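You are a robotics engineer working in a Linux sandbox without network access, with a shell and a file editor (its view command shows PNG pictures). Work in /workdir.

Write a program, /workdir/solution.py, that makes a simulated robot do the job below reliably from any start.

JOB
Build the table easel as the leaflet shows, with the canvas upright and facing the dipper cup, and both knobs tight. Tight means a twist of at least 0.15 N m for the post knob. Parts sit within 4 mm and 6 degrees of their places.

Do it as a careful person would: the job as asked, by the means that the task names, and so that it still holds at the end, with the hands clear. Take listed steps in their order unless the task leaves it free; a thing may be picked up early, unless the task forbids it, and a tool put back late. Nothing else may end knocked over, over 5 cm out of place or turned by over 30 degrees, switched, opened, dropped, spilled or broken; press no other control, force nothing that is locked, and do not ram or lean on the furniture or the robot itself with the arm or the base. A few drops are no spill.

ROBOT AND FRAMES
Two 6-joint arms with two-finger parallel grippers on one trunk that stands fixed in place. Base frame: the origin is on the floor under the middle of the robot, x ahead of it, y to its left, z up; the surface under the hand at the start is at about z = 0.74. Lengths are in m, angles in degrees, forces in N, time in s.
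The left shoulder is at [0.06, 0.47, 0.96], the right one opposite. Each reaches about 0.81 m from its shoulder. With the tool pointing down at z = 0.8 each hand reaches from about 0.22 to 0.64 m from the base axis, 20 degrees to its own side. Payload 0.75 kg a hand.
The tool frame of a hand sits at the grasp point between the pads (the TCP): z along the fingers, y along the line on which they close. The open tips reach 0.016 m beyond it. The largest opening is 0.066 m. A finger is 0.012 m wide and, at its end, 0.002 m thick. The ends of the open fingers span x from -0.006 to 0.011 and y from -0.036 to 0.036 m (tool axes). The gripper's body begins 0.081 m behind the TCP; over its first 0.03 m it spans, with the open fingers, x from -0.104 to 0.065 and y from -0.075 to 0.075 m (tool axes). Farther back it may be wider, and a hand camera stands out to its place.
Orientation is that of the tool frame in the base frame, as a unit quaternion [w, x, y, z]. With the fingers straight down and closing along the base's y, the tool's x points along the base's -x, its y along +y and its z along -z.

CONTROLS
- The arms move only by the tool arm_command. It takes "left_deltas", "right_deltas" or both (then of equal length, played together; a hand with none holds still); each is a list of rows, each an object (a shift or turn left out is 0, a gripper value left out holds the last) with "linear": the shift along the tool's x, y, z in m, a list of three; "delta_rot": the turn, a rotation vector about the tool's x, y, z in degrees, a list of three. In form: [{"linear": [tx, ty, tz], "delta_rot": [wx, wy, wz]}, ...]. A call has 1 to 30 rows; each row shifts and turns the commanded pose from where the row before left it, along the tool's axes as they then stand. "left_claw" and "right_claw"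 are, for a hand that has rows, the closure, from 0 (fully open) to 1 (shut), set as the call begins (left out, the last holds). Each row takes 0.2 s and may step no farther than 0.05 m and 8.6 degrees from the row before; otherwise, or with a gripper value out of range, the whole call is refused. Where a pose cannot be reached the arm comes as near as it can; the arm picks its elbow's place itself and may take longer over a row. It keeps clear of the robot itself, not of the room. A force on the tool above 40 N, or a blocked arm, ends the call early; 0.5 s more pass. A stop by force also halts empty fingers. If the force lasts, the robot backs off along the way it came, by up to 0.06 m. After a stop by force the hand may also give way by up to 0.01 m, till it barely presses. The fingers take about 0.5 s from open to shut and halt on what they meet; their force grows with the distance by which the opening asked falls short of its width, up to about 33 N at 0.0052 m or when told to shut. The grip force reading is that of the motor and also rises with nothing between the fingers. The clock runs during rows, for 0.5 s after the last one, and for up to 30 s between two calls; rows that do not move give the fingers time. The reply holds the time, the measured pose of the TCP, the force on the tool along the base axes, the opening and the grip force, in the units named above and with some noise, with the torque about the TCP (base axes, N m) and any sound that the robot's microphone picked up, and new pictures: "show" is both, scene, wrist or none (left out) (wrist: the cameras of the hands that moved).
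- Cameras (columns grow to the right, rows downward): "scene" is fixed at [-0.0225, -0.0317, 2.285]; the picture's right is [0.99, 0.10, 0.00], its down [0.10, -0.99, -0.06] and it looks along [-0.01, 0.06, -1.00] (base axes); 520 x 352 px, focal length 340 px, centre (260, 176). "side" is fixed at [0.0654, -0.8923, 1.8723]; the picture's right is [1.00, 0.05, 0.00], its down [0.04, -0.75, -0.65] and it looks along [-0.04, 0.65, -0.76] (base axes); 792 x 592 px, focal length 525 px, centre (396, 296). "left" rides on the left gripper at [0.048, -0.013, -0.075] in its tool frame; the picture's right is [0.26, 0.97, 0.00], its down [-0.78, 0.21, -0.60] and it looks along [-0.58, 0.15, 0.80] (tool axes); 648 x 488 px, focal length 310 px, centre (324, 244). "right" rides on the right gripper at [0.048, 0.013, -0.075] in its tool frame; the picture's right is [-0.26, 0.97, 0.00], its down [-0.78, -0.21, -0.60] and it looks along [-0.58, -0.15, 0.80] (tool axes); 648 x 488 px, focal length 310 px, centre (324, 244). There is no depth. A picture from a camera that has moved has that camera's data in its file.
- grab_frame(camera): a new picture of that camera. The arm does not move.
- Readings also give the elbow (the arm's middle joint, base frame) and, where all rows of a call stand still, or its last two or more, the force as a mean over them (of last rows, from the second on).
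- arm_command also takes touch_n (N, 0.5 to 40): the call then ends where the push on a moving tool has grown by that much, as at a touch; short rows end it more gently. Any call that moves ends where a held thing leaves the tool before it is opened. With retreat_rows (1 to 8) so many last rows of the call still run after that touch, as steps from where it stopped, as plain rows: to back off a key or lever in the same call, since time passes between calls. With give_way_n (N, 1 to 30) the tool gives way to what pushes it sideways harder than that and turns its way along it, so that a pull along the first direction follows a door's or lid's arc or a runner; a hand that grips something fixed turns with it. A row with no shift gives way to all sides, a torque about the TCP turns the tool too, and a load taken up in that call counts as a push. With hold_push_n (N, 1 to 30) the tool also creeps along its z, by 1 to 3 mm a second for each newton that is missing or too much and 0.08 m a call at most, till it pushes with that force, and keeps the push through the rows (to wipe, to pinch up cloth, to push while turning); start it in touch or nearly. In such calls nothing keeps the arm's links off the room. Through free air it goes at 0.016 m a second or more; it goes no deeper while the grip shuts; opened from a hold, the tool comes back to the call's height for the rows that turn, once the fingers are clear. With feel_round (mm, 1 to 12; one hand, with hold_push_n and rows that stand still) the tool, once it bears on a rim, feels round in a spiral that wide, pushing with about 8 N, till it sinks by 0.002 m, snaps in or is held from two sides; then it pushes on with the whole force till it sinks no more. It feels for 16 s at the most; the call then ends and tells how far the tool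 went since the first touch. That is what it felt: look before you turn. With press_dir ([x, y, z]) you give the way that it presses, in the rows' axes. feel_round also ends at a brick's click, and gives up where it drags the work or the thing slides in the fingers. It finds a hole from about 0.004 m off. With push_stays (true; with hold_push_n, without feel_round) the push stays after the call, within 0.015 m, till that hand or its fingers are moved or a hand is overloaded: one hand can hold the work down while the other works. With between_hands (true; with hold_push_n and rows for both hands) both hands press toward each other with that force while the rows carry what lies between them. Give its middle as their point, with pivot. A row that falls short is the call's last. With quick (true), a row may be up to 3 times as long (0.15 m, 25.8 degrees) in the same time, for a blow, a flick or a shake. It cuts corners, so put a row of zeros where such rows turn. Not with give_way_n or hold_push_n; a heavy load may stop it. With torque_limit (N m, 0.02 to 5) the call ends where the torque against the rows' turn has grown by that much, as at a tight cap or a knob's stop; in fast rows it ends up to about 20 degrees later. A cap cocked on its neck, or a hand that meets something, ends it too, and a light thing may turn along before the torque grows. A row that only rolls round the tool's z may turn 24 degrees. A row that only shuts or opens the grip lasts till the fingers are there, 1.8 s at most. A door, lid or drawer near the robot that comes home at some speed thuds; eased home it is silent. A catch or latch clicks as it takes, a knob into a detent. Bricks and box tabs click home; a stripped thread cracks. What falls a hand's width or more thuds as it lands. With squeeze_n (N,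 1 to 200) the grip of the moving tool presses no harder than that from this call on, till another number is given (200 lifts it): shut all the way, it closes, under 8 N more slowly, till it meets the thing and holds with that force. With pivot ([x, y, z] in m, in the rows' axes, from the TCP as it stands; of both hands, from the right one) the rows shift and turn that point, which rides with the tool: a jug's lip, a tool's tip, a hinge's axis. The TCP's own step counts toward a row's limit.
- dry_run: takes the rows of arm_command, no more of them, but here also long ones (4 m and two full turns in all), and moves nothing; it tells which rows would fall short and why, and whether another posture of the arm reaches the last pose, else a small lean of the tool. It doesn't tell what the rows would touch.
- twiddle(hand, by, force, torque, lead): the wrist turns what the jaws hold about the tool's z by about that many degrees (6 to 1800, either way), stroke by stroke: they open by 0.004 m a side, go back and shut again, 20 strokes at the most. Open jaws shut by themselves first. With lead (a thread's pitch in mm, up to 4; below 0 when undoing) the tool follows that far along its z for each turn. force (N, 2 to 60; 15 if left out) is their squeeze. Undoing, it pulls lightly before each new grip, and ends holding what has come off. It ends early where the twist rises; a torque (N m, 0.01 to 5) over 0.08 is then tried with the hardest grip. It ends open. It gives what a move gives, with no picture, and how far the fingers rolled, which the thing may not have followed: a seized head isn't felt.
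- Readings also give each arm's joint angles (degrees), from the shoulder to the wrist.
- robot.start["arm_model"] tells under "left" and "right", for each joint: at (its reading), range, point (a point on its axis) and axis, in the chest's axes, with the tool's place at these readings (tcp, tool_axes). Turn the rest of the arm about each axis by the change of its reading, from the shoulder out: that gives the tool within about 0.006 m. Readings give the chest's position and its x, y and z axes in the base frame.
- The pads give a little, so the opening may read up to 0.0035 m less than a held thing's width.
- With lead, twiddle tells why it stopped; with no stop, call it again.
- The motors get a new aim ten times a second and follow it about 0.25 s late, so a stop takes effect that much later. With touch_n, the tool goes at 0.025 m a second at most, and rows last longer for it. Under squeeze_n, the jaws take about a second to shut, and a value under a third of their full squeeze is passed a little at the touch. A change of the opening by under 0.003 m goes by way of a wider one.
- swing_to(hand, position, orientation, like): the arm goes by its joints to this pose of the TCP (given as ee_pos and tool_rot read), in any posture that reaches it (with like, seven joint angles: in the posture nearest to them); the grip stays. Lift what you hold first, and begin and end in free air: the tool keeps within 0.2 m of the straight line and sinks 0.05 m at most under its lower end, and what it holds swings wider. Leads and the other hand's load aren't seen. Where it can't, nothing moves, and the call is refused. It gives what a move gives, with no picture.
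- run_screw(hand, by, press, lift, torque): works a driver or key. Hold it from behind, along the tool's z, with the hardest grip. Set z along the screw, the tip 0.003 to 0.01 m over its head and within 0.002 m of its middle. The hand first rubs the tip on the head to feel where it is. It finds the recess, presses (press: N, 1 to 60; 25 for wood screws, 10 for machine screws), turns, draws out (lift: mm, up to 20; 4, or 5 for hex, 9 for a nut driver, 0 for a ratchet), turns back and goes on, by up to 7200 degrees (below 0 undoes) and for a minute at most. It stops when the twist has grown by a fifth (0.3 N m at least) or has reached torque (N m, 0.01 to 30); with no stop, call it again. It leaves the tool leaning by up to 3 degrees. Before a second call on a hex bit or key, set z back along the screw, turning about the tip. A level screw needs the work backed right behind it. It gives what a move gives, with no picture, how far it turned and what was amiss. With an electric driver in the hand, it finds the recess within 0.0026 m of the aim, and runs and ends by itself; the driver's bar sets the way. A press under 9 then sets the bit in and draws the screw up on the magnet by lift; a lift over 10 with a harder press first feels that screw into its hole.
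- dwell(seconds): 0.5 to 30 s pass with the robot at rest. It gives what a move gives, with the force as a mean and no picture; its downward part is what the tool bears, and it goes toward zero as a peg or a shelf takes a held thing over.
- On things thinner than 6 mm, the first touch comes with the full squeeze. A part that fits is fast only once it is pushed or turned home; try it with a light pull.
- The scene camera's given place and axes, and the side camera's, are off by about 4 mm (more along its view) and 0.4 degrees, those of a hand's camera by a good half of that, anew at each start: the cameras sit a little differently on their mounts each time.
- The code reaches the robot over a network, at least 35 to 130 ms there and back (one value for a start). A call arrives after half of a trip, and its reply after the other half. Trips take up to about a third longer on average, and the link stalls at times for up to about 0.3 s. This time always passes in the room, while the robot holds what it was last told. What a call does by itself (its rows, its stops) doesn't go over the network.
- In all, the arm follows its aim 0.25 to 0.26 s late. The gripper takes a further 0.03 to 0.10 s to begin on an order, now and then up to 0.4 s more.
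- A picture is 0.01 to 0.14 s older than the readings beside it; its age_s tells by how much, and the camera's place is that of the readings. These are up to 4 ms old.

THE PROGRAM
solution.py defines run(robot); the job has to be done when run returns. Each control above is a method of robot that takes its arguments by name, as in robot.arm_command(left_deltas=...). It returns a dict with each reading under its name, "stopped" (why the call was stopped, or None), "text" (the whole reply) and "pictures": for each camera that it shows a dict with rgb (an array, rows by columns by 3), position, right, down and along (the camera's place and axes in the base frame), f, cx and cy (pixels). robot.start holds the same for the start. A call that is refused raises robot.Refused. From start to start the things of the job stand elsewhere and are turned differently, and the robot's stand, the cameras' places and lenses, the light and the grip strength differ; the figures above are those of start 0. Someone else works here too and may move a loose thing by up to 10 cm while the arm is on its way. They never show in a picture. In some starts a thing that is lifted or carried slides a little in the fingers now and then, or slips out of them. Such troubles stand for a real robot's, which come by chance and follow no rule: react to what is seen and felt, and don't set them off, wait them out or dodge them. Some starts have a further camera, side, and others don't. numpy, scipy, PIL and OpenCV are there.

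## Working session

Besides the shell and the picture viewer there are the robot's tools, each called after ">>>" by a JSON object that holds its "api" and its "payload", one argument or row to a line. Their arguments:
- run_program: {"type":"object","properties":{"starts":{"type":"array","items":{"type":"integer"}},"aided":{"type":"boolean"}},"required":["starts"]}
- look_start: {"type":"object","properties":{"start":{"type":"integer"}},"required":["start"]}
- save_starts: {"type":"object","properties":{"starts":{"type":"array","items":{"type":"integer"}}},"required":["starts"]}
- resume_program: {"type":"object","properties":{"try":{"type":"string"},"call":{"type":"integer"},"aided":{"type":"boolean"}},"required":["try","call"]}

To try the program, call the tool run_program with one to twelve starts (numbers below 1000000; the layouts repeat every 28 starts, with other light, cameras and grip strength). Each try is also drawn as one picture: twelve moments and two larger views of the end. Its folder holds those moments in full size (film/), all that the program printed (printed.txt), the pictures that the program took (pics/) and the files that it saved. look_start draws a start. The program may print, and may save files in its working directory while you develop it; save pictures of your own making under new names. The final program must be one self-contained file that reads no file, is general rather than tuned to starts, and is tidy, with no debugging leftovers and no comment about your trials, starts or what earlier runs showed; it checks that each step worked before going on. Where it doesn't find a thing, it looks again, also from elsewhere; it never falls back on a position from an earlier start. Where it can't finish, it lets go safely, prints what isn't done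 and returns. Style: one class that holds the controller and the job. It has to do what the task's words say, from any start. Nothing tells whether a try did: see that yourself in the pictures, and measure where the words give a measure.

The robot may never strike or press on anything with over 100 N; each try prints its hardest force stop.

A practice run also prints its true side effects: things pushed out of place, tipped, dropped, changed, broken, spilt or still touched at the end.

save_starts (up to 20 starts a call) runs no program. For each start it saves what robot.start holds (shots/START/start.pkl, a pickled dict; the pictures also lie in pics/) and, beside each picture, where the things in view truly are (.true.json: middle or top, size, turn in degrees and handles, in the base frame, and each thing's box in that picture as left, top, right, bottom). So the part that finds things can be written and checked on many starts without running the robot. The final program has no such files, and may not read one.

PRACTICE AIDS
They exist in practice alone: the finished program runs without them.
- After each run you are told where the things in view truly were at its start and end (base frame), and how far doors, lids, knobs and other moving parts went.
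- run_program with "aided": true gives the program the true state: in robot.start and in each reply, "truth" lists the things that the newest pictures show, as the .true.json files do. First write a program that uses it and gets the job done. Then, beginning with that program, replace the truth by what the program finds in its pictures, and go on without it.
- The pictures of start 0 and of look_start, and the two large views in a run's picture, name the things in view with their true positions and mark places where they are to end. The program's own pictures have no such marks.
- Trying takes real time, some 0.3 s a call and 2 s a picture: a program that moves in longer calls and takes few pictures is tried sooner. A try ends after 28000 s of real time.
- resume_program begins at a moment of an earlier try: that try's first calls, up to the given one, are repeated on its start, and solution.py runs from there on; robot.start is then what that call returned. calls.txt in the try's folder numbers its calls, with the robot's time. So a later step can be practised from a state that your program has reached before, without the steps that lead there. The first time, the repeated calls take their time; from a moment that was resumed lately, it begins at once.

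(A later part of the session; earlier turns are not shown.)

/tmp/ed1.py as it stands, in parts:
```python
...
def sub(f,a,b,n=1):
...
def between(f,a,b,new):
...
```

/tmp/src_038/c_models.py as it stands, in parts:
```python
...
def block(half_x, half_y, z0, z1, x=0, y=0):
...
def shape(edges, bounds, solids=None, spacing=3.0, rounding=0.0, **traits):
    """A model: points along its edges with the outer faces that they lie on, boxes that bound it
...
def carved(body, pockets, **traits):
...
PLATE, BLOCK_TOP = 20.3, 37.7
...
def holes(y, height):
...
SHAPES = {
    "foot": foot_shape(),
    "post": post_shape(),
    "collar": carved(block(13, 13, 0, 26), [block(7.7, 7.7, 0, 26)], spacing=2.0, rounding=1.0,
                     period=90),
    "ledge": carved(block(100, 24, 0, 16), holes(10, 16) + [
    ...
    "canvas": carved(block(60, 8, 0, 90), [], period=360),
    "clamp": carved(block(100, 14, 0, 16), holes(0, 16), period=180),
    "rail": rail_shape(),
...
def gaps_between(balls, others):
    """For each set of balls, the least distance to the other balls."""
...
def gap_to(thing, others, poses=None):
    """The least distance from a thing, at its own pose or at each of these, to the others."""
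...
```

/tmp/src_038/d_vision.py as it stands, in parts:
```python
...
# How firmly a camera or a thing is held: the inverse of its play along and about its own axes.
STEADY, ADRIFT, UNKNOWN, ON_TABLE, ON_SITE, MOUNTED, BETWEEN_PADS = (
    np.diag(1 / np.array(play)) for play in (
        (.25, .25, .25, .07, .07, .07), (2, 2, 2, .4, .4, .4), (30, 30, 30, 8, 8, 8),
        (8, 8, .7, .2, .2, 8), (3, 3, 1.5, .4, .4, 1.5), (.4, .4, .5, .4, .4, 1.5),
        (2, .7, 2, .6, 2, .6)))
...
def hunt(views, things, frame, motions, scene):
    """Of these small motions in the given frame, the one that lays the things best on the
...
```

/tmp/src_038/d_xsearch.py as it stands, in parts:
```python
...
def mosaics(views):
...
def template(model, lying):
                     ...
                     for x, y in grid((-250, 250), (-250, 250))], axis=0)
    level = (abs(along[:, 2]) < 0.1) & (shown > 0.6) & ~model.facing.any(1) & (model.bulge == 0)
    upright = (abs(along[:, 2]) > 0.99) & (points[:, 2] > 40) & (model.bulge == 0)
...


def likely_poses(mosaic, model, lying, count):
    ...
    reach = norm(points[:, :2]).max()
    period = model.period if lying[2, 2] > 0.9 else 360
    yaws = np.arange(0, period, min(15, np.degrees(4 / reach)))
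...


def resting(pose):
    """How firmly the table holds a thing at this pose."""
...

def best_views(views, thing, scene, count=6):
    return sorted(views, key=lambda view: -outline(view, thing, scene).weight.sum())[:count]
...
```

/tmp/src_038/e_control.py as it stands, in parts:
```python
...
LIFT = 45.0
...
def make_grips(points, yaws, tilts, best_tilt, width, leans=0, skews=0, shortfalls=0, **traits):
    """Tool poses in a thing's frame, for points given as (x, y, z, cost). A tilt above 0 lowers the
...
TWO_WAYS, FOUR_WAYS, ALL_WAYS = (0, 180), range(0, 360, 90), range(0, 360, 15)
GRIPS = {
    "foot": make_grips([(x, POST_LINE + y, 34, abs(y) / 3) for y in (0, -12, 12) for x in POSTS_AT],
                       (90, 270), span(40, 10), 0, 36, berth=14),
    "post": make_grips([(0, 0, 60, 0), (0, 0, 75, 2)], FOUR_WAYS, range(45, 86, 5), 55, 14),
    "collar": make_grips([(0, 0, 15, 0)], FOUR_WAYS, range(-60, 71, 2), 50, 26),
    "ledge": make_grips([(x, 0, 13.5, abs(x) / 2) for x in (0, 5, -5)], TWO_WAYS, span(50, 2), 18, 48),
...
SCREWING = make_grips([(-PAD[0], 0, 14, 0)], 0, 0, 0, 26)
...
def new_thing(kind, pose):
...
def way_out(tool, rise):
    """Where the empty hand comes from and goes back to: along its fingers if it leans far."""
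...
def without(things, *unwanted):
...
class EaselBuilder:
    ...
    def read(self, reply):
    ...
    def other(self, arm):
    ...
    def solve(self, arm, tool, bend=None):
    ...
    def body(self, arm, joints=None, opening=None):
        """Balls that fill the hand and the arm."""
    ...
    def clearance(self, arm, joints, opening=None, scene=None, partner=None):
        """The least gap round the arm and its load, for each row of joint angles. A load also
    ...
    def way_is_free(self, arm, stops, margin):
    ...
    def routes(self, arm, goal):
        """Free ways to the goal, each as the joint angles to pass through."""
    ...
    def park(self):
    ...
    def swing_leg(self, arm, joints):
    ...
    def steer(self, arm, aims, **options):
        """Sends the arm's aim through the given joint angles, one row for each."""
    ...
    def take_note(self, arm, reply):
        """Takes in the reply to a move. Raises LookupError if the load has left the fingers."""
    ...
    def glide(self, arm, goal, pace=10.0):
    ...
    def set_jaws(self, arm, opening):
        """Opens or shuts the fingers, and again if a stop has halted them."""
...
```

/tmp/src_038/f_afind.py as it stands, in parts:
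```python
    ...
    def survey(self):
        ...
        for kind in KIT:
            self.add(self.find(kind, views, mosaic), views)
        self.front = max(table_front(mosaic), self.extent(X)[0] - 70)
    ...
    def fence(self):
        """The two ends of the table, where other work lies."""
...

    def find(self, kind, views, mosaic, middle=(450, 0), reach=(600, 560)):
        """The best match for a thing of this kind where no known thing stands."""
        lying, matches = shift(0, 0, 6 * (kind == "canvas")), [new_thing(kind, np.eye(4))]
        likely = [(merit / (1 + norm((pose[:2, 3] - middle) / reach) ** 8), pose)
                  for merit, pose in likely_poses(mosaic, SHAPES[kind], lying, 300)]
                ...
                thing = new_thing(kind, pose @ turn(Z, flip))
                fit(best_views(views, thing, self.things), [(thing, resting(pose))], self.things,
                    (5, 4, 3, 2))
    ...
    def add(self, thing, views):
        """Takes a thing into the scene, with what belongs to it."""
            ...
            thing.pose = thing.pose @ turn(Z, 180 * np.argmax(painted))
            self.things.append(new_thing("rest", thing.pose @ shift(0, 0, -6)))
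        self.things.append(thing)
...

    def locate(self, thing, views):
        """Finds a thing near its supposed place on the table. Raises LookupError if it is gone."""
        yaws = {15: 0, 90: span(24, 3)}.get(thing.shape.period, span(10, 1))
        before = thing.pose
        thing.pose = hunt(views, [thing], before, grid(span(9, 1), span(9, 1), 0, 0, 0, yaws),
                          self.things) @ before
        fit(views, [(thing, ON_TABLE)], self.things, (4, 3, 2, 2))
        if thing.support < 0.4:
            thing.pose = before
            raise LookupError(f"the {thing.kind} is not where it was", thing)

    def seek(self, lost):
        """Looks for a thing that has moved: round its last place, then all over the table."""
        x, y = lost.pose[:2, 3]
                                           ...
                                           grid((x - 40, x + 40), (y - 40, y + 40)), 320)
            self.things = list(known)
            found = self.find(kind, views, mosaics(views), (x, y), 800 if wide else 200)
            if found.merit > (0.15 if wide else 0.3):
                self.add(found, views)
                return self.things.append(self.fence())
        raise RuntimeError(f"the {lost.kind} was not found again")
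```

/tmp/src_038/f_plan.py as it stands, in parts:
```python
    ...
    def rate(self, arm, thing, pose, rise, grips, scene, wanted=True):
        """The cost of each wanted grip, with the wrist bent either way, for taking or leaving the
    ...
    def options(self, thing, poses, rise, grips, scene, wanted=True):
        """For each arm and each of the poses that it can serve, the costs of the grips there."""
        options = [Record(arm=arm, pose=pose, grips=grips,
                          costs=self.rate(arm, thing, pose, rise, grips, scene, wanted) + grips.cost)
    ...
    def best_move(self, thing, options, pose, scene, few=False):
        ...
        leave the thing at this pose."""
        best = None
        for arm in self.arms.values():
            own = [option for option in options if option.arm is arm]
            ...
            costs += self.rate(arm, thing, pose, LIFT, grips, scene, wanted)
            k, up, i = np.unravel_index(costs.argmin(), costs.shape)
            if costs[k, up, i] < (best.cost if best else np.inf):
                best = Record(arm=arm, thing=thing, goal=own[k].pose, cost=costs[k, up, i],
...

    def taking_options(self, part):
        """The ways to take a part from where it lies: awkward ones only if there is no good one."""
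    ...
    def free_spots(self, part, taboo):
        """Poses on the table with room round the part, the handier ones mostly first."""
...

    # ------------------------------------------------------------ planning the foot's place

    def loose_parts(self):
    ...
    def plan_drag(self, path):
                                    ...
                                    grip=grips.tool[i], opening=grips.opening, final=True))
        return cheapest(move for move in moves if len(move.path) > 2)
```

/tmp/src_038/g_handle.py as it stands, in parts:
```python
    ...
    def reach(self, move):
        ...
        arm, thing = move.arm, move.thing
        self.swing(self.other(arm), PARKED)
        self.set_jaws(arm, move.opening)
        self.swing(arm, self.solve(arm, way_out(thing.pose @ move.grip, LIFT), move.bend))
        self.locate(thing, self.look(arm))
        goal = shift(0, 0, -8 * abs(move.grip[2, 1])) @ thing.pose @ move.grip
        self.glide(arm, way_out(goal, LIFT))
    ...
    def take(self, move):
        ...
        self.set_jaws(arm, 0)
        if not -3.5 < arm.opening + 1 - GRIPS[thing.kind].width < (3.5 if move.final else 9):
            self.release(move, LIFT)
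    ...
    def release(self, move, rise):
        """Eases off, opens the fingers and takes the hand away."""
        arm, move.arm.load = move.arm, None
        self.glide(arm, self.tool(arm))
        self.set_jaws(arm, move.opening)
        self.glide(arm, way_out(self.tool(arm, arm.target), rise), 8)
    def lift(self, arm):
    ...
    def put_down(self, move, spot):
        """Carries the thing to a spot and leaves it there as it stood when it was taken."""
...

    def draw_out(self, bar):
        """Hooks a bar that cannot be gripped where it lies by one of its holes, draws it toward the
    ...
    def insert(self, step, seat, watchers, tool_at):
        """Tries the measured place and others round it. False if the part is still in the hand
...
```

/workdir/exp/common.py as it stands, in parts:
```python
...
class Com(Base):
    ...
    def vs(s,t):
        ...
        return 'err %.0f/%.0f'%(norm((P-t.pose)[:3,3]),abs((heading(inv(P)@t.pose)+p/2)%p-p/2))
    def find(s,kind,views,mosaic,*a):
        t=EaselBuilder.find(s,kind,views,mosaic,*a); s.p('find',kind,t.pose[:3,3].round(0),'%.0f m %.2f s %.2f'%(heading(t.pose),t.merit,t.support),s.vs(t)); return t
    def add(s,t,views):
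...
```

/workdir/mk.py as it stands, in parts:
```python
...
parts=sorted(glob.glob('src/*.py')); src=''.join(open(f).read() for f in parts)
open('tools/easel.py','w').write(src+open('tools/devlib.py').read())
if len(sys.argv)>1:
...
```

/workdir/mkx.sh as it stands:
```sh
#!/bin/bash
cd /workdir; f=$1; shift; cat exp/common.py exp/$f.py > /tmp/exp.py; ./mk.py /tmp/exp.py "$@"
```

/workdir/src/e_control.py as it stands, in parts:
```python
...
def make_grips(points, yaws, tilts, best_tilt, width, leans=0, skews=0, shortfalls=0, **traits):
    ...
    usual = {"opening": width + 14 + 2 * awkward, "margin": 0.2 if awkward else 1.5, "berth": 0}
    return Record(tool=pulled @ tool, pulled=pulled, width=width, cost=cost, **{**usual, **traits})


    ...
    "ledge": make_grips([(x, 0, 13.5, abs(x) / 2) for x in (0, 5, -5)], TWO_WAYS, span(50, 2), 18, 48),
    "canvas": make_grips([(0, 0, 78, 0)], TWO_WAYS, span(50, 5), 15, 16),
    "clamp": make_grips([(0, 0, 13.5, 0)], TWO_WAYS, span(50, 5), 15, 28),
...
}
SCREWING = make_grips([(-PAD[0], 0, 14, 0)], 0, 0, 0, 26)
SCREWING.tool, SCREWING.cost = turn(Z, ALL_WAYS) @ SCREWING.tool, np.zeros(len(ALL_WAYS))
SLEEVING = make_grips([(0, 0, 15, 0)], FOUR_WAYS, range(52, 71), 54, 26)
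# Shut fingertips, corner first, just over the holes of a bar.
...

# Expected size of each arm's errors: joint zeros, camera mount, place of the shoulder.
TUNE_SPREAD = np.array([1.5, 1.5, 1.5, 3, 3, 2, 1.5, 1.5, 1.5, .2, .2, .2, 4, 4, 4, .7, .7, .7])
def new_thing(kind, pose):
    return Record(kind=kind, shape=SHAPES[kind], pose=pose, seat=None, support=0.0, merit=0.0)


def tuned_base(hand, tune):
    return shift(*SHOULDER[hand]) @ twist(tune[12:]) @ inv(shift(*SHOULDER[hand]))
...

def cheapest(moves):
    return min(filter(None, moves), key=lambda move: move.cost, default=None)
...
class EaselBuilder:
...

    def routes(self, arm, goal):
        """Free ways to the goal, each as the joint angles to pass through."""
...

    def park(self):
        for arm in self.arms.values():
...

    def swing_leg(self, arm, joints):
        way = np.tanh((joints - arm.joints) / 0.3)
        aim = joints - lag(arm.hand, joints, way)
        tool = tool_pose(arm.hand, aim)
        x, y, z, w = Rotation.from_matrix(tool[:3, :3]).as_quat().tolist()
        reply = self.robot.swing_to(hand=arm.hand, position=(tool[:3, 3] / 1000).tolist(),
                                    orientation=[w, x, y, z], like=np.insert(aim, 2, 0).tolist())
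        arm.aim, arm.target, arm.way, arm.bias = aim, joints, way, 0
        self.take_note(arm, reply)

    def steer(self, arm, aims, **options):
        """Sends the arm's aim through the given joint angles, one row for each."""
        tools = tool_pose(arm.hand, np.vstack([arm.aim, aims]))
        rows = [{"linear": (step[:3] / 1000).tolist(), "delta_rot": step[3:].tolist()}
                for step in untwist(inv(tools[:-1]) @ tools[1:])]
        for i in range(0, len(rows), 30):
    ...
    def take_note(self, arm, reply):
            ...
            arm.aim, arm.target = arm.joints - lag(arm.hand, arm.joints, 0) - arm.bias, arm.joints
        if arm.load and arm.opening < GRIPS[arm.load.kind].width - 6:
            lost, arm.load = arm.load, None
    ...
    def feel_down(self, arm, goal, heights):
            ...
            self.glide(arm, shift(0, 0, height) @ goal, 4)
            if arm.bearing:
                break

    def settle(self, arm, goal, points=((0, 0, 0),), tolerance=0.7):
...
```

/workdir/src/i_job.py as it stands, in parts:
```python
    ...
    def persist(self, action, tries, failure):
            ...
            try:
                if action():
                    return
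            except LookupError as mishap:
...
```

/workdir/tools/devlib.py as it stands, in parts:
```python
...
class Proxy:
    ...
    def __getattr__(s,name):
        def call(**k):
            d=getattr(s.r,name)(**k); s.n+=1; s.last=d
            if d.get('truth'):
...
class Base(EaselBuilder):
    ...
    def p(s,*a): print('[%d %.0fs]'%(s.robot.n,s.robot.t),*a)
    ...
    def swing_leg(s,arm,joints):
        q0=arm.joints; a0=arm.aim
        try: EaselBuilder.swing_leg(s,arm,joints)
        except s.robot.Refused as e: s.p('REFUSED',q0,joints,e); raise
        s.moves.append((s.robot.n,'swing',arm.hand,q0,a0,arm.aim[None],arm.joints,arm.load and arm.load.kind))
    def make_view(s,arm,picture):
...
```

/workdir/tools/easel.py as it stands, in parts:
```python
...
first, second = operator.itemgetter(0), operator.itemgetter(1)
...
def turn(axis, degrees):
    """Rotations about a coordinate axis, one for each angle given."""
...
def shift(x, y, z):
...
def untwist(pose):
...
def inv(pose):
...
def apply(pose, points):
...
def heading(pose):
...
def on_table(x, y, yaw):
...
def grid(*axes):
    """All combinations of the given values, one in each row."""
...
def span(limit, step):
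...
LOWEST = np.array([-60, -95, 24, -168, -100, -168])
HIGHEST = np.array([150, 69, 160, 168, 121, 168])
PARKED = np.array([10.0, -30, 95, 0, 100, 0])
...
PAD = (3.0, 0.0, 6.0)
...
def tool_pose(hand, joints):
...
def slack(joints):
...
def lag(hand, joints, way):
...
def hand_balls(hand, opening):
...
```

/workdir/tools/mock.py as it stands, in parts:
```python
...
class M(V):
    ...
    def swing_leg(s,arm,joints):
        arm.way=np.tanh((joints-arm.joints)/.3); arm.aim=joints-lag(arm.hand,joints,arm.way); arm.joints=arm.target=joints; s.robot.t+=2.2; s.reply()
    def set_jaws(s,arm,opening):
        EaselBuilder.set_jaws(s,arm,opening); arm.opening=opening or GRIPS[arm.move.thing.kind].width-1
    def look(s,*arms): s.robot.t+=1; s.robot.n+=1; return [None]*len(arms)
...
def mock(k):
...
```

```bash
cd /workdir && cat > /tmp/sl.py <<'E'
import glob,re,os,sys
for d in sorted(glob.glob('/workdir/runs/03[4678]_start*')):
    f=d+'/log.txt' if os.path.exists(d+'/log.txt') else d+'/printed.txt'
    if not os.path.exists(f): continue
    out=[]; kind=None; n=0
    for l in open(f):
        m=re.search(r'\] take (\w+).*(final|\])$',l)
        if m: kind=m[1]; n+=1
        m=re.search(r'\[(\d+) .* hold \[(.*)\]',l)
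        if m:
            v=[float(x) for x in m[2].split()]
            if (v[0]**2+v[2]**2+v[1]**2)**.5>3.5: out.append('%s@%s %.0f,%.0f,%.0f'%(kind,m[1],*v[:3]))
        if l.startswith('Looking'): out.append(l[19:].strip().replace(' slipped out of the fingers.',' SLIP').replace(' is not where it was.',' moved'))
    if out: print(d[14:],n,'; '.join(out))
E
python3 /tmp/sl.py; ./st 038_start80 526 534 538
```

```text
034_start13 20 collar moved; clamp SLIP
036_start11 11 collar@287 3,1,3; clamp moved
036_start19 19 post@258 -4,0,1; collar@332 5,0,0; canvas@447 -0,-0,-6
036_start20 17 post@238 -0,-2,-5; post@269 -0,-3,2; cup@751 -0,-3,4; cup@763 -1,3,-6
036_start22 16 post@232 -0,0,-4
036_start24 11 post@254 -0,-5,-2; post@257 0,-0,5; collar@399 4,0,-6
036_start3 19 rail moved; post@276 0,-6,3; post@319 0,-8,4; cup is not on its seat.
036_start4 17 rail@521 3,0,3
036_start5 16 post@257 -0,2,-3; ledge@379 -0,-0,-5; knob@626 1,-0,-4
036_start6 2 knob moved
037_start28 13 canvas moved
037_start37 20 knob moved
037_start38 17 knob@542 0,-0,-4
037_start44 20 ledge SLIP; ledge@433 -0,-0,-6; clamp SLIP; cup@823 2,0,-7
037_start46 16 canvas@407 -1,-0,-4; knob@634 -0,-1,-6
037_start49 16 post@202 0,-1,4
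038_start56 18 clamp SLIP
038_start62 17 post@269 0,-7,5; post@277 -1,3,-4; post@308 -0,-5,2; ledge@450 -0,0,-6; clamp moved; rail SLIP
038_start67 21 cup moved; rail@542 -3,0,2; knob@757 -0,-0,4
038_start75 20 post@311 2,0,-4; post@350 5,0,3
038_start76 16 post@263 -0,-4,2
038_start79 16 post@268 6,-0,2; canvas@422 0,-0,-5; cup@748 0,0,-7
038_start80 22 post@301 -4,-0,-10; ledge moved; clamp SLIP; rail SLIP
038_start81 19 post@265 0,-2,4; collar moved; rail@574 4,0,-0
038_start82 18 cup moved; post@191 0,-3,2; ledge@371 1,-0,-6; rail@481 4,0,1
038_start83 16 post@256 2,-0,-3
```

View /workdir/view/a.png

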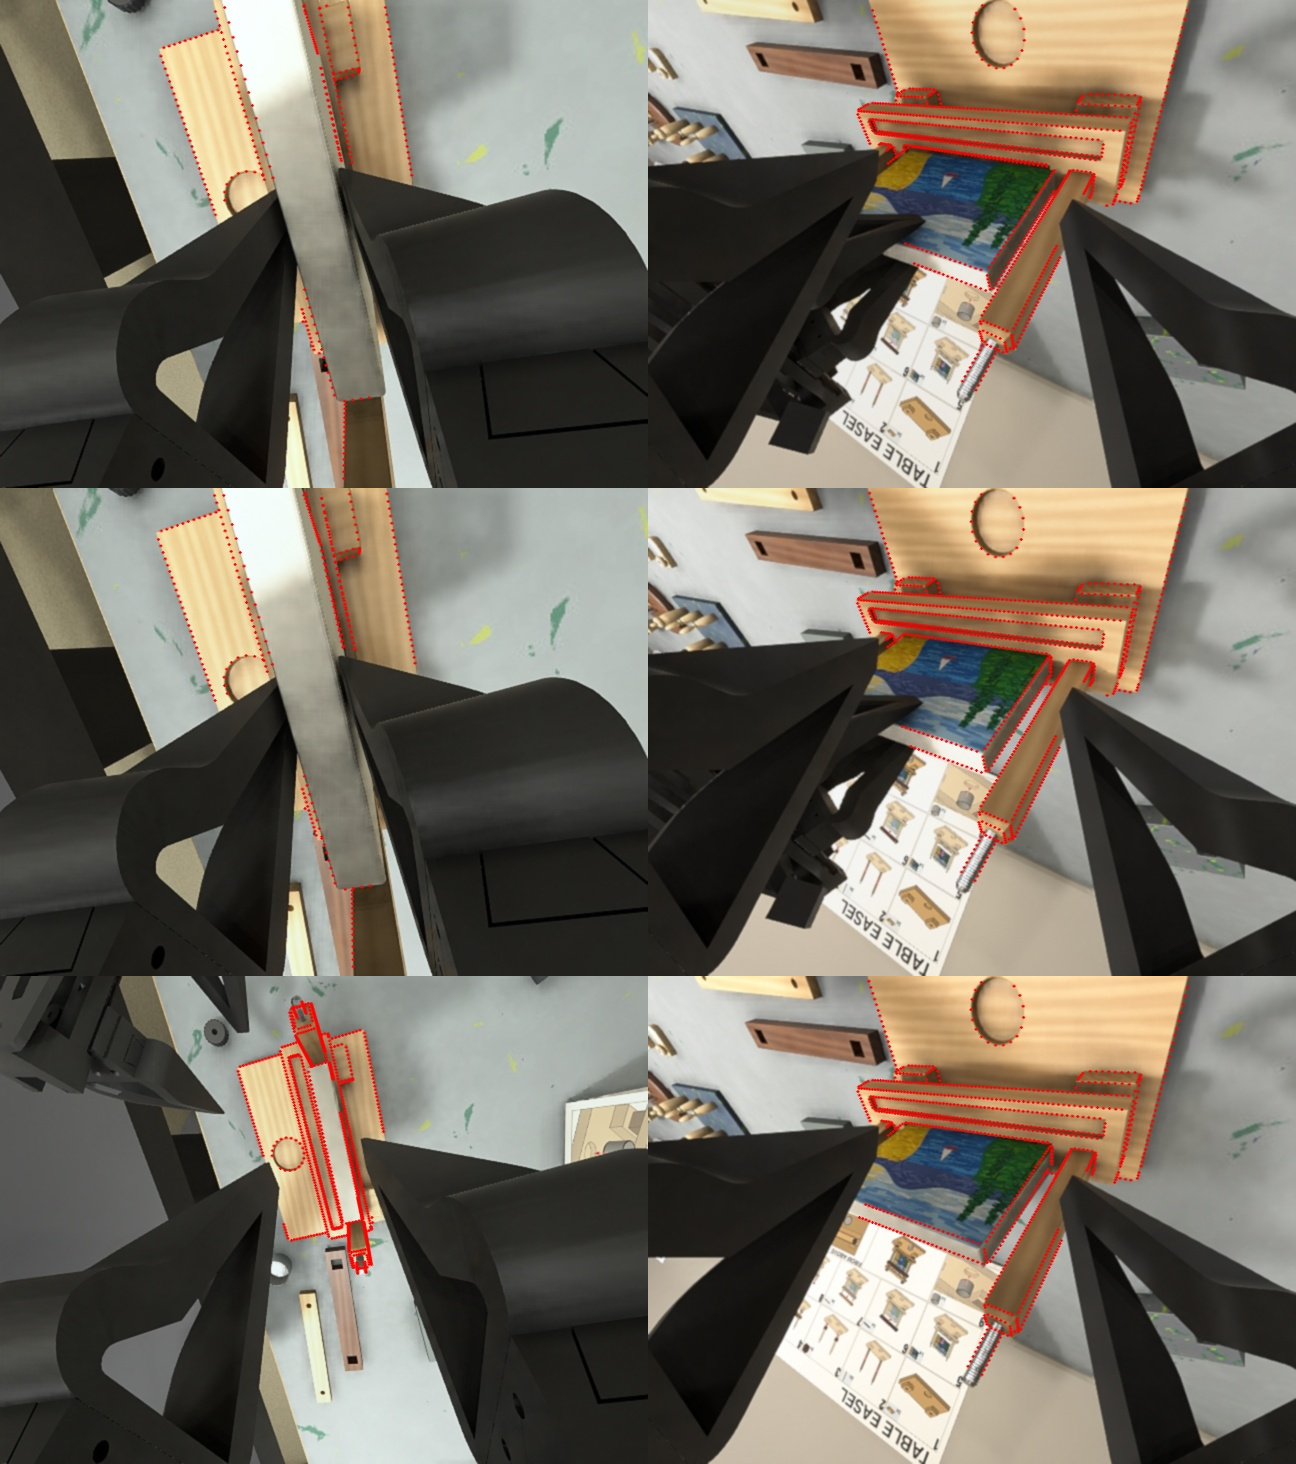

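```bash
cd /workdir && cat > /tmp/t5.py <<'E'
from replay import *
run='038_start80'
for n in (520,526,528,534,538,589,603):
    c,V=setup(run,n); can=c.get('canvas')[0]
    if n>=538 and can.seat is None: pass
    seat=c.steps[5].seat
    c.steps[5].part=None; can.seat=None
    c.fit_easel(V,(can,MOUNTED/5))
    led=c.get('ledge')[0]
    tr=[t for t in V[0].truth if 'canvas' in t['name'] or 'ledge' in t['name']]
    for k in range(2): fit(V,[(can,UNKNOWN)],c.things,(4,3,2))
    print(n,untwist(inv(led.pose@shift(0,10,11.5))@can.pose).round(1),'%.2f'%can.support,[(t['centre'],t['yaw'],t['tilt'],t['foot_top_z']) for t in tr])
E
./py /tmp/t5.py
```

```text
520 [ 0.2 -2.4  7.1 -0.4 -0.6  0.1] 0.93 [([0.365, 0.002, 0.812], -88.0, 0, [0.804, 0.82]), ([0.373, 0.004, 0.868], -88.0, 1, [0.822, 0.913]), ([0.466, -0.29, 0.748], -86.0, 0, [0.74, 0.756])]
526 [-3.1  3.1  3.9 -0.1 -0.1  0.7] 0.95 [([0.365, 0.001, 0.812], -88.0, 0, [0.804, 0.82]), ([0.377, 0.006, 0.865], -88.0, 0, [0.82, 0.91]), ([0.466, -0.29, 0.748], -86.0, 0, [0.74, 0.756])]
528 [-1.2  4.1 15.   1.1 -0.5  1.2] 0.92 [([0.365, 0.001, 0.812], -88.0, 0, [0.804, 0.82]), ([0.377, 0.004, 0.876], -87.0, 2, [0.83, 0.922]), ([0.466, -0.29, 0.748], -86.0, 0, [0.74, 0.756])]
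534 [ 0.5  0.3  0.5 -0.2  0.2 -0.4] 0.90 [([0.365, 0.002, 0.812], -88.0, 0, [0.804, 0.82]), ([0.375, 0.003, 0.861], -89.0, 1, [0.816, 0.907]), ([0.466, -0.29, 0.748], -86.0, 0, [0.74, 0.756])]
538 [-2.7  0.3  1.2 -1.   2.8 -0.3] 0.90 [([0.365, 0.003, 0.812], -89.0, 0, [0.804, 0.82]), ([0.376, 0.004, 0.862], -89.0, 2, [0.815, 0.91]), ([0.466, -0.29, 0.748], -86.0, 0, [0.74, 0.756])]
589 [-2.2  2.8  0.7  1.   2.2 -0.2] 0.91 [([0.365, 0.003, 0.812], -89.0, 0, [0.804, 0.82]), ([0.376, 0.004, 0.862], -89.0, 2, [0.815, 0.91]), ([0.466, -0.29, 0.748], -86.0, 0, [0.74, 0.756])]
603 [-2.6 -0.2 -1.   1.6  2.   3.4] 0.87 [([0.366, 0.003, 0.812], -89.0, 0, [0.804, 0.82]), ([0.376, 0.004, 0.862], -89.0, 2, [0.815, 0.91]), ([0.466, -0.29, 0.748], -86.0, 0, [0.74, 0.756])]
```

```bash
cd /workdir && cat > /tmp/e2.py <<'E'
exec(open('/tmp/ed1.py').read())
f='src/c_models.py'
sub(f,'''    "clamp": carved(block(100, 14, 0, 16), holes(0, 16), period=180),''','''    "clamp": carved(block(100, 14, 0, 16), holes(0, 16) + [block(61, 9, 0, 4)], period=180),''')
f='src/d_vision.py'
sub(f,'''STEADY, ADRIFT, UNKNOWN, ON_TABLE, ON_SITE,''','''STEADY, ADRIFT, UNKNOWN, ASKEW, ON_TABLE, ON_SITE,''')
sub(f,'''(30, 30, 30, 8, 8, 8),
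        (8, 8, .7''','''(30, 30, 30, 8, 8, 8),
        (4, 4, 4, 2, 2, 2), (8, 8, .7''')
f='src/d_xsearch.py'
sub(f,'level = (abs(along[:, 2]) < 0.1) &','level = (abs(along[:, 2]) < 0.3) &')
sub(f,'period = model.period if lying[2, 2] > 0.9 else 360','period = model.period if is_level(lying) else 360')
between(f,'def resting(','def best_views(','''def is_level(pose):
    return pose[Z, Z] > 0.999


def roll_of(pose):
    """The quarter turns about its x axis by which a thing lies rolled over, in degrees."""
    return 90 * np.round(np.degrees(np.arctan2(pose[Z, Y], pose[Z, Z])) / 90)


def lying_poses(model, rolls, pitches=0, heights=0):
    """Poses of a model over a level spot: rolled over, propped up at one end or lying on something."""
    roll, pitch, height = grid(rolls, pitches, heights).T
    poses = turn(Y, pitch) @ turn(X, roll) @ shift(*-model.middle)
    return shift(0, 0, height - apply(poses, model.points)[..., Z].min(-1)) @ poses


def support_at(pose):
    """How firmly its support holds a thing at this pose."""
    return ON_TABLE if is_level(pose) else ASKEW


''')
f='src/e_control.py'
sub(f,'''    return Record(tool=pulled @ tool, pulled=pulled, width=width, cost=cost, **{**usual, **traits})
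''','''    return Record(tool=pulled @ tool, pulled=pulled, width=width, cost=cost, sink=0.14 * abs(lean),
                  **{**usual, **traits})
''')
sub(f,'''span(50, 5), 15, 16),''','''span(50, 5), 15, 16, opening=40),''')
sub(f,'''SCREWING = make_grips([(-PAD[0], 0, 14, 0)], 0, 0, 0, 26)
SCREWING.tool, SCREWING.cost = turn(Z, ALL_WAYS) @ SCREWING.tool, np.zeros(len(ALL_WAYS))
''','''SCREWING = make_grips([(0, 0, 14, 0)], ALL_WAYS, 0, 0, 26)
SCREWING.tool = SCREWING.tool @ shift(PAD[X], 0, 0)
''')
sub(f,'''# Expected size of each''','''# How a part may come to lie rolled over.
ROLLS = {"ledge": (0, 90, 180), "clamp": (0, 90, 180), "rail": (0, 90)}

# Expected size of each''')
sub(f,'''def tuned_base(''','''def new_move(option, up, index):
    """Taking or leaving a thing with one of the grips of an option."""
    grips = option.grips
    return Record(arm=option.arm, thing=option.thing, goal=option.pose, cost=option.costs[up, index],
                  bend=1 - 2 * up, grip=grips.tool[index], sink=grips.sink[index], width=grips.width,
                  opening=grips.opening, final=True)


def all_moves(options):
    return [new_move(option, up, index) for option in options
            for up, index in np.argwhere(np.isfinite(option.costs))]


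def ways_to_lie(kind):
    """Groups of the poses over a spot on the table in which a thing may be found, the likelier first."""
    if kind == "canvas":
        return [[shift(0, 0, 6)], lying_poses(SHAPES[kind], (-17, 17), heights=6)]
    if kind not in ROLLS:
        return [[np.eye(4)]]
    return [lying_poses(SHAPES[kind], ROLLS[kind], pitches, height)
            for pitches, height in ((0, 0), ((5, 10, 15), 0), ((0, 7), PLATE))]


def fallen_grips(part):
    """Grips from above on a part that lies rolled over, which leave its middle free."""
    lying, = lying_poses(part.shape, roll_of(part.pose))
    length, width, height = abs(lying[:3, :3]) @ part.shape.size
    points = [(x * length, 0, max(height - 12, 13.5), 20 * abs(x)) for x in (-.4, -.3, .3, .4)]
    grips = make_grips(points, TWO_WAYS, span(40, 10), 0, width)
    grips.tool = inv(lying) @ grips.tool
    return grips


def tuned_base(''')
between(f,'    def routes(','    def park(','''    def route(self, arm, goal, direct):
        """A free way to the goal, as the joint angles to pass through."""
        ends = np.array([arm.joints, goal])
        room = self.clearance(arm, ends).min()
        margin = min(15, 0.8 * room, room) - 0.5
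        if direct and self.way_is_free(arm, ends, margin):
            return ends
        for attempt in range(600):
            noise = self.random.normal(0, 1, (2, 6)) * (1, .6, 1, 1, 1, 1) - (0, 1.5, 0, 0, 0, 0)
            detour = np.clip(ends + noise * (2 + attempt / 20), LOWEST, HIGHEST)
            detour[:, 2] = np.maximum(detour[:, 2], np.clip(ends[:, 2], 40, 60))
            stops = [arm.joints, *detour, goal]
            if self.way_is_free(arm, stops, margin):
                return stops
        raise RuntimeError(f"the {arm.hand} arm found no free way")

    def swing(self, arm, goal):
        """Takes the arm through free air to the given joint angles. After a stop or a refusal it
        plans anew from where it is, in shorter legs."""
        hitches = 0
        for _ in range(6):
            if abs(arm.joints - goal).max() < 1.5:
                return
            stops, legs = self.route(arm, goal, direct=hitches < 2), []
            for a, b in zip(stops, stops[1:]):
                count = abs((b - a) / (35, 25, 35, 70, 60, 100)).max() * (1 + 2 * hitches)
                legs += [leg for leg in np.linspace(a, b, int(count) + 2)[1:] if abs(leg[4]) > 12]
            hitches += not all(self.swing_leg(arm, leg) for leg in legs)
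        raise RuntimeError(f"the {arm.hand} arm does not get through")

''')
between(f,'    def swing_leg(','    def steer(','''    def swing_leg(self, arm, joints):
        """True if the arm went all the way."""
        way = np.tanh((joints - arm.joints) / 0.3)
        aim = joints - lag(arm.hand, joints, way)
        tool = tool_pose(arm.hand, aim)
        x, y, z, w = Rotation.from_matrix(tool[:3, :3]).as_quat().tolist()
        try:
            reply = self.robot.swing_to(hand=arm.hand, position=(tool[:3, 3] / 1000).tolist(),
                                        orientation=[w, x, y, z], like=np.insert(aim, 2, 0).tolist())
        except self.robot.Refused:
            return False
        arm.aim, arm.target, arm.way, arm.bias = aim, joints, way, 0
        return not self.take_note(arm, reply)["stopped"]

''')
sub(f,'arm.opening < GRIPS[arm.load.kind].width - 6','arm.opening < arm.move.width - 6')
f='src/f_afind.py'
sub(f,'self.add(self.find(kind, views, mosaic), views)','self.add(self.find(kind, ways_to_lie(kind)[0][0], views, mosaic), views)')
sub(f,'''    def find(self, kind, views, mosaic, middle=(450, 0), reach=(600, 560)):
        """The best match for a thing of this kind where no known thing stands."""
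        lying, matches = shift(0, 0, 6 * (kind == "canvas")), [new_thing(kind, np.eye(4))]
''','''    def find(self, kind, lying, views, mosaic, middle=(450, 0), reach=(600, 560)):
        """The best match for a thing of this kind that lies this way where no known thing stands."""
        matches = [new_thing(kind, np.eye(4))]
''')
sub(f,'[(thing, resting(pose))]','[(thing, support_at(pose))]')
sub(f,'''new_thing("rest", thing.pose @ shift(0, 0, -6))''','''new_thing("rest", on_table(*thing.pose[:2, 3], heading(thing.pose)))''')
between(f,'    def locate(','    def seek(','''    def locate(self, thing, views):
        """Finds a thing near its supposed place. Raises LookupError if it is gone."""
        yaws = {15: 0, 90: span(24, 3)}.get(thing.shape.period, span(10, 1))
        before, held = thing.pose, any(arm.load is thing for arm in self.arms.values())
        plane = before if held else before @ turn(X, -roll_of(before))
        thing.pose = hunt(views, [thing], plane, grid(span(9, 1), span(9, 1), 0, 0, 0, yaws),
                          self.things) @ before
        fit(views, [(thing, support_at(before))], self.things, (4, 3, 2, 2))
        if thing.support < 0.4:
            thing.pose = before
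            raise LookupError(f"the {thing.kind} is not where it was", thing)

''')
sub(f,'''            self.things = list(known)
            found = self.find(kind, views, mosaics(views), (x, y), 800 if wide else 200)
            if found.merit > (0.15 if wide else 0.3):
                self.add(found, views)
                return self.things.append(self.fence())
''','''            self.things, mosaic = list(known), mosaics(views)
            for lyings in ways_to_lie(kind):
                found = max((self.find(kind, lying, views, mosaic, (x, y), 800 if wide else 200)
                             for lying in lyings), key=lambda thing: thing.merit * thing.shown)
                if found.merit > (0.15 if wide else 0.3):
                    self.add(found, views)
                    return self.things.append(self.fence())
''')
sub('src/e_control.py','seat=None, support=0.0, merit=0.0)','seat=None,\n                  support=0.0, shown=0.0, merit=0.0)')
f='src/f_plan.py'
sub(f,'options = [Record(arm=arm, pose=pose, grips=grips,','options = [Record(arm=arm, thing=thing, pose=pose, grips=grips,')
between(f,'        best = None\n        for arm in self.arms.values():','    def taking_options','''        moves = []
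        for arm in self.arms.values():
            own = [option for option in options if option.arm is arm]
            if not own:
                continue
            costs = np.array([option.costs for option in own])
            promise = costs.min(0) + self.random.uniform(0, 30, costs.shape[1:])
            wanted = promise < (np.sort(promise, axis=None)[24] if few else np.inf)
            costs += self.rate(arm, thing, pose, LIFT, own[0].grips, scene, wanted)
            k, up, index = np.unravel_index(costs.argmin(), costs.shape)
            moves.append(new_move(own[k], up, index))
            moves[-1].thing, moves[-1].cost = thing, costs.min()
        return cheapest(move for move in moves if move.cost < np.inf)

''')
sub(f,'''    # ------------------------------------------------------------ planning the foot's place
''','''    def plan_handover(self, part):
        """Two moves that set a fallen part upright: one hand takes it as it lies and holds it out,
        the other takes it over and leaves it on a free spot."""
        spots = list(itertools.islice(self.free_spots(part, ()), 0, 200, 10))
        giving = all_moves(self.options(part, [part.pose], LIFT, fallen_grips(part), self.things))
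        taking = all_moves(self.options(part, spots, LIFT, GRIPS[part.kind], self.things))
        pairs = [(give, take) for give in giving for take in taking[::len(taking) // 300 + 1]
                 if give.arm is not take.arm]
        pairs.sort(key=lambda pair: pair[0].cost + pair[1].cost + self.random.uniform(0, 30))
        for give, take in itertools.islice(filter(hands_apart, pairs), 100):
            meeting = self.meeting_pose(give, take)
            if meeting is not None:
                give.goal = meeting
                return give, take
        raise RuntimeError(f"the {part.kind} lies rolled over and cannot be set upright")

    def meeting_pose(self, *moves):
        """A low pose in the air at which both hands can hold the thing with these grips."""
        part, places = moves[0].thing, self.random.uniform((280, -200, 840), (520, 200, 1120), (6000, 3))
        poses = shift(*places[places[:, Z].argsort()].T)
        poses[:, :3, :3] = Rotation.from_quat(self.random.normal(0, 1, (6000, 4))).as_matrix()
        others, strokes = without(self.things, part), []
        for move in moves:
            tools = poses @ move.grip
            strokes.append(self.solve(move.arm, np.stack([tools, way_out(tools, LIFT)], 1), move.bend))
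        strokes = np.stack(strokes, 1)
        usable = ((slack(strokes) > 12) & (strokes[..., 2] > 55)).all((1, 2))
        usable &= (np.ptp(strokes, axis=2) < 40).all((1, 2))
        for pose, joints in zip(poses[usable], strokes[usable]):
            bodies = [self.body(move.arm, own, move.opening) for move, own in zip(moves, joints)]
            room = [gap_to(part, others, pose), gaps_between(bodies[0], bodies[1].reshape(-1, 4)) + 15]
            room += [self.clearance(move.arm, own, move.opening, others, self.body(self.other(move.arm), PARKED))
                     for move, own in zip(moves, joints)]
            if np.hstack(room).min() > 20:
                return pose
        return None

    # ------------------------------------------------------------ planning the foot's place
''')
sub('src/e_control.py','def cheapest(','''def hands_apart(moves):
    """Whether two hands can hold a thing at once with the grips of these moves."""
    hands = [moved_balls(move.grip, hand_balls(move.arm.hand, move.opening)) for move in moves]
    return gaps_between(*hands) > 15


def cheapest(''')
between(f,'                up, i = np.unravel_index(costs.argmin(), costs.shape)\n                moves.append(Record(arm=arm, thing=self.foot','        return cheapest(move for move in moves if len','''                option = Record(arm=arm, thing=self.foot, pose=pose, grips=grips,
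                                costs=costs - 5 * count - 30 * (count == len(path)))
                moves.append(new_move(option, *np.unravel_index(costs.argmin(), costs.shape)))
                moves[-1].path = path[:count]
''')
f='src/g_handle.py'
sub(f,'''        self.swing(self.other(arm), PARKED)
        self.set_jaws(arm, move.opening)''','''        if not self.other(arm).load:
            self.swing(self.other(arm), PARKED)
        self.set_jaws(arm, move.opening)''')
sub(f,'shift(0, 0, -8 * abs(move.grip[2, 1]))','shift(0, 0, -move.sink)')
sub(f,'arm.opening + 1 - GRIPS[thing.kind].width','arm.opening + 1 - move.width')
sub(f,'''        self.glide(arm, self.tool(arm))
''','''        if arm.bearing:
            self.glide(arm, self.tool(arm, (arm.joints + arm.target) / 2))
''')
sub(f,'"""Eases off, opens the fingers and takes the hand away."""','"""Eases off if the hand presses, opens the fingers and takes the hand away."""')
sub(f,'''    def draw_out(''','''    def set_upright(self, part):
        give, take = self.plan_handover(part)
        self.take(give)
        self.lift(give.arm)
        self.swing(give.arm, self.solve(give.arm, give.goal @ give.grip))
        self.take(take)
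        take.origin = take.goal
        self.release(give, LIFT)
        self.swing(give.arm, PARKED)
        self.put_down(take, take.goal)

    def draw_out(''')
f='src/i_job.py'
sub(f,'''            try:
                if action():''','''            try:
                for part in self.loose_parts():
                    if roll_of(part.pose):
                        self.set_upright(part)
                if action():''')
sub('exp/common.py','''    def find(s,kind,views,mosaic,*a):
        t=EaselBuilder.find(s,kind,views,mosaic,*a); s.p('find',kind,t.pose[:3,3].round(0),'%.0f m %.2f s %.2f'%(heading(t.pose),t.merit,t.support),s.vs(t)); return t''','''    def find(s,kind,lying,*a):
        t=EaselBuilder.find(s,kind,lying,*a); s.p('find',kind,t.pose[:3,3].round(0),'%.0f m %.2f s %.2f/%.0f'%(heading(t.pose),t.merit,t.support,t.shown),s.vs(t),'' if is_level(lying) else 'roll %.0f pitch %.0f'%(roll_of(lying),np.degrees(np.arcsin(t.pose[2,0])))); return t''')
sub('tools/devlib.py','''        try: EaselBuilder.swing_leg(s,arm,joints)
        except s.robot.Refused as e: s.p('REFUSED',q0,joints,e); raise
        s.moves.append((s.robot.n,'swing',arm.hand,q0,a0,arm.aim[None],arm.joints,arm.load and arm.load.kind))''','''        r=EaselBuilder.swing_leg(s,arm,joints)
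        s.moves.append((s.robot.n,'swing',arm.hand,q0,a0,arm.aim[None],arm.joints,arm.load and arm.load.kind)); return r''')
sub('tools/devlib.py','''            d=getattr(s.r,name)(**k); s.n+=1''','''            try: d=getattr(s.r,name)(**k)
            except s.Refused as e: print('! REFUSED',s.n,name,e,k.get('like')); raise
            s.n+=1''')
sub('tools/mock.py','s.robot.t+=2.2; s.reply()','s.robot.t+=2.2; return s.reply()')
sub('tools/mock.py','GRIPS[arm.move.thing.kind].width-1','arm.move.width-1')
E
python3 /tmp/e2.py && ./mk.py && ./vm 3 12 && cat tools/virt.py | head -40
```

```text
3 ok 655 calls 1525 s  cpu 34
12 ok 692 calls 1611 s seek cpu 42
from sets import *
from lay import truth
class V(Base):
    def __init__(s,k):
        s.arms={h:Record(hand=h,tune=np.zeros(18),load=None,joints=PARKED,opening=66,bias=0) for h in HANDS}; s.steps=leaflet_steps(); s.random=np.random.default_rng(0)
        T=tthings(k) if k in SETS else [new_thing(KIND[t['name']],tpose(t)) for t in truth(k) if t['name'] in KIND]
        s.things=T; g=s.get
        if not g('holder'): a,b=g('post'); P=a.pose.copy(); P[:3,3]=(a.pose[:3,3]+b.pose[:3,3])/2-(0,0,6); T.append(new_thing('holder',P))
        if not g('rest'): T.append(new_thing('rest',g('canvas')[0].pose@shift(0,0,-6)))
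        s.foot=g('foot')[0]
        s.front=262 if k in (3,6,8,9,16,20,22,25,26) else {4:176,10:180,11:174,13:178,18:174,19:180}.get(k,min(212,s.extent(X)[0]-10)); s.table_ends=s.fence(); T.append(s.table_ends)
def d(m):
    x=''
    if m.thing.kind in AWKWARD_GRIPS:
        g=AWKWARD_GRIPS[m.thing.kind]; i=np.where(abs(g.tool-m.grip).max((1,2))<1e-9)[0]
        if len(i) and not m.final:
            p=(m.grip@shift(*PAD))[:3,3]; r=untwist(g.pulled[i[0]]); x='*(x%.0f z%.0f t%.0f l%.0f s%.0f)'%(p[0],p[2],np.degrees(np.arcsin(-m.grip[2,0])),r[3],r[5])
    return '%s%s%.0f%s'%(m.thing.kind[:4],m.arm.hand[0].upper(),m.cost,x)
def sim(k):
    c=V(k); o=[]; t0=time.time()
    try:
        c.choose_site(); o.append('site %.0f %.0f %.0f'%(*c.site[:2,3],heading(c.site)))
        for rnd in range(4):
            path,_=c.foot_path(c.site)
            if rnd and not c.swept(path,c.loose_parts()): break
            for st in c.steps:
                if st.kind in LOOSE and c.candidates(st):
                    m=c.plan_clearing(st,path)
                    if m: o.append('clr:'+d(m)); m.thing.pose=m.goal
        else: o.append('FAIL clear')
        for _ in range(5):
            path,_=c.foot_path(c.site); m=c.plan_drag(path); o.append('drag%s%d/%.0f'%(m.arm.hand[0].upper(),len(m.path),m.cost+5*len(m.path)+30*(len(m.path)==25))); c.foot.pose=m.path[-1]
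            if len(m.path)==len(path): break
        for st in c.steps:
            if not [t for t in c.get(st.kind) if t.seat is None]: o.append('(none)'); continue
            for _ in range(4):
                m=c.plan(st)
                if not m: o.append('FAIL '+st.kind); return
                o.append(('' if m.final else 'rel:')+d(m)); m.thing.pose=m.goal
                if m.final: st.part=m.thing; m.thing.seat=inv(c.site)@m.goal; break
```

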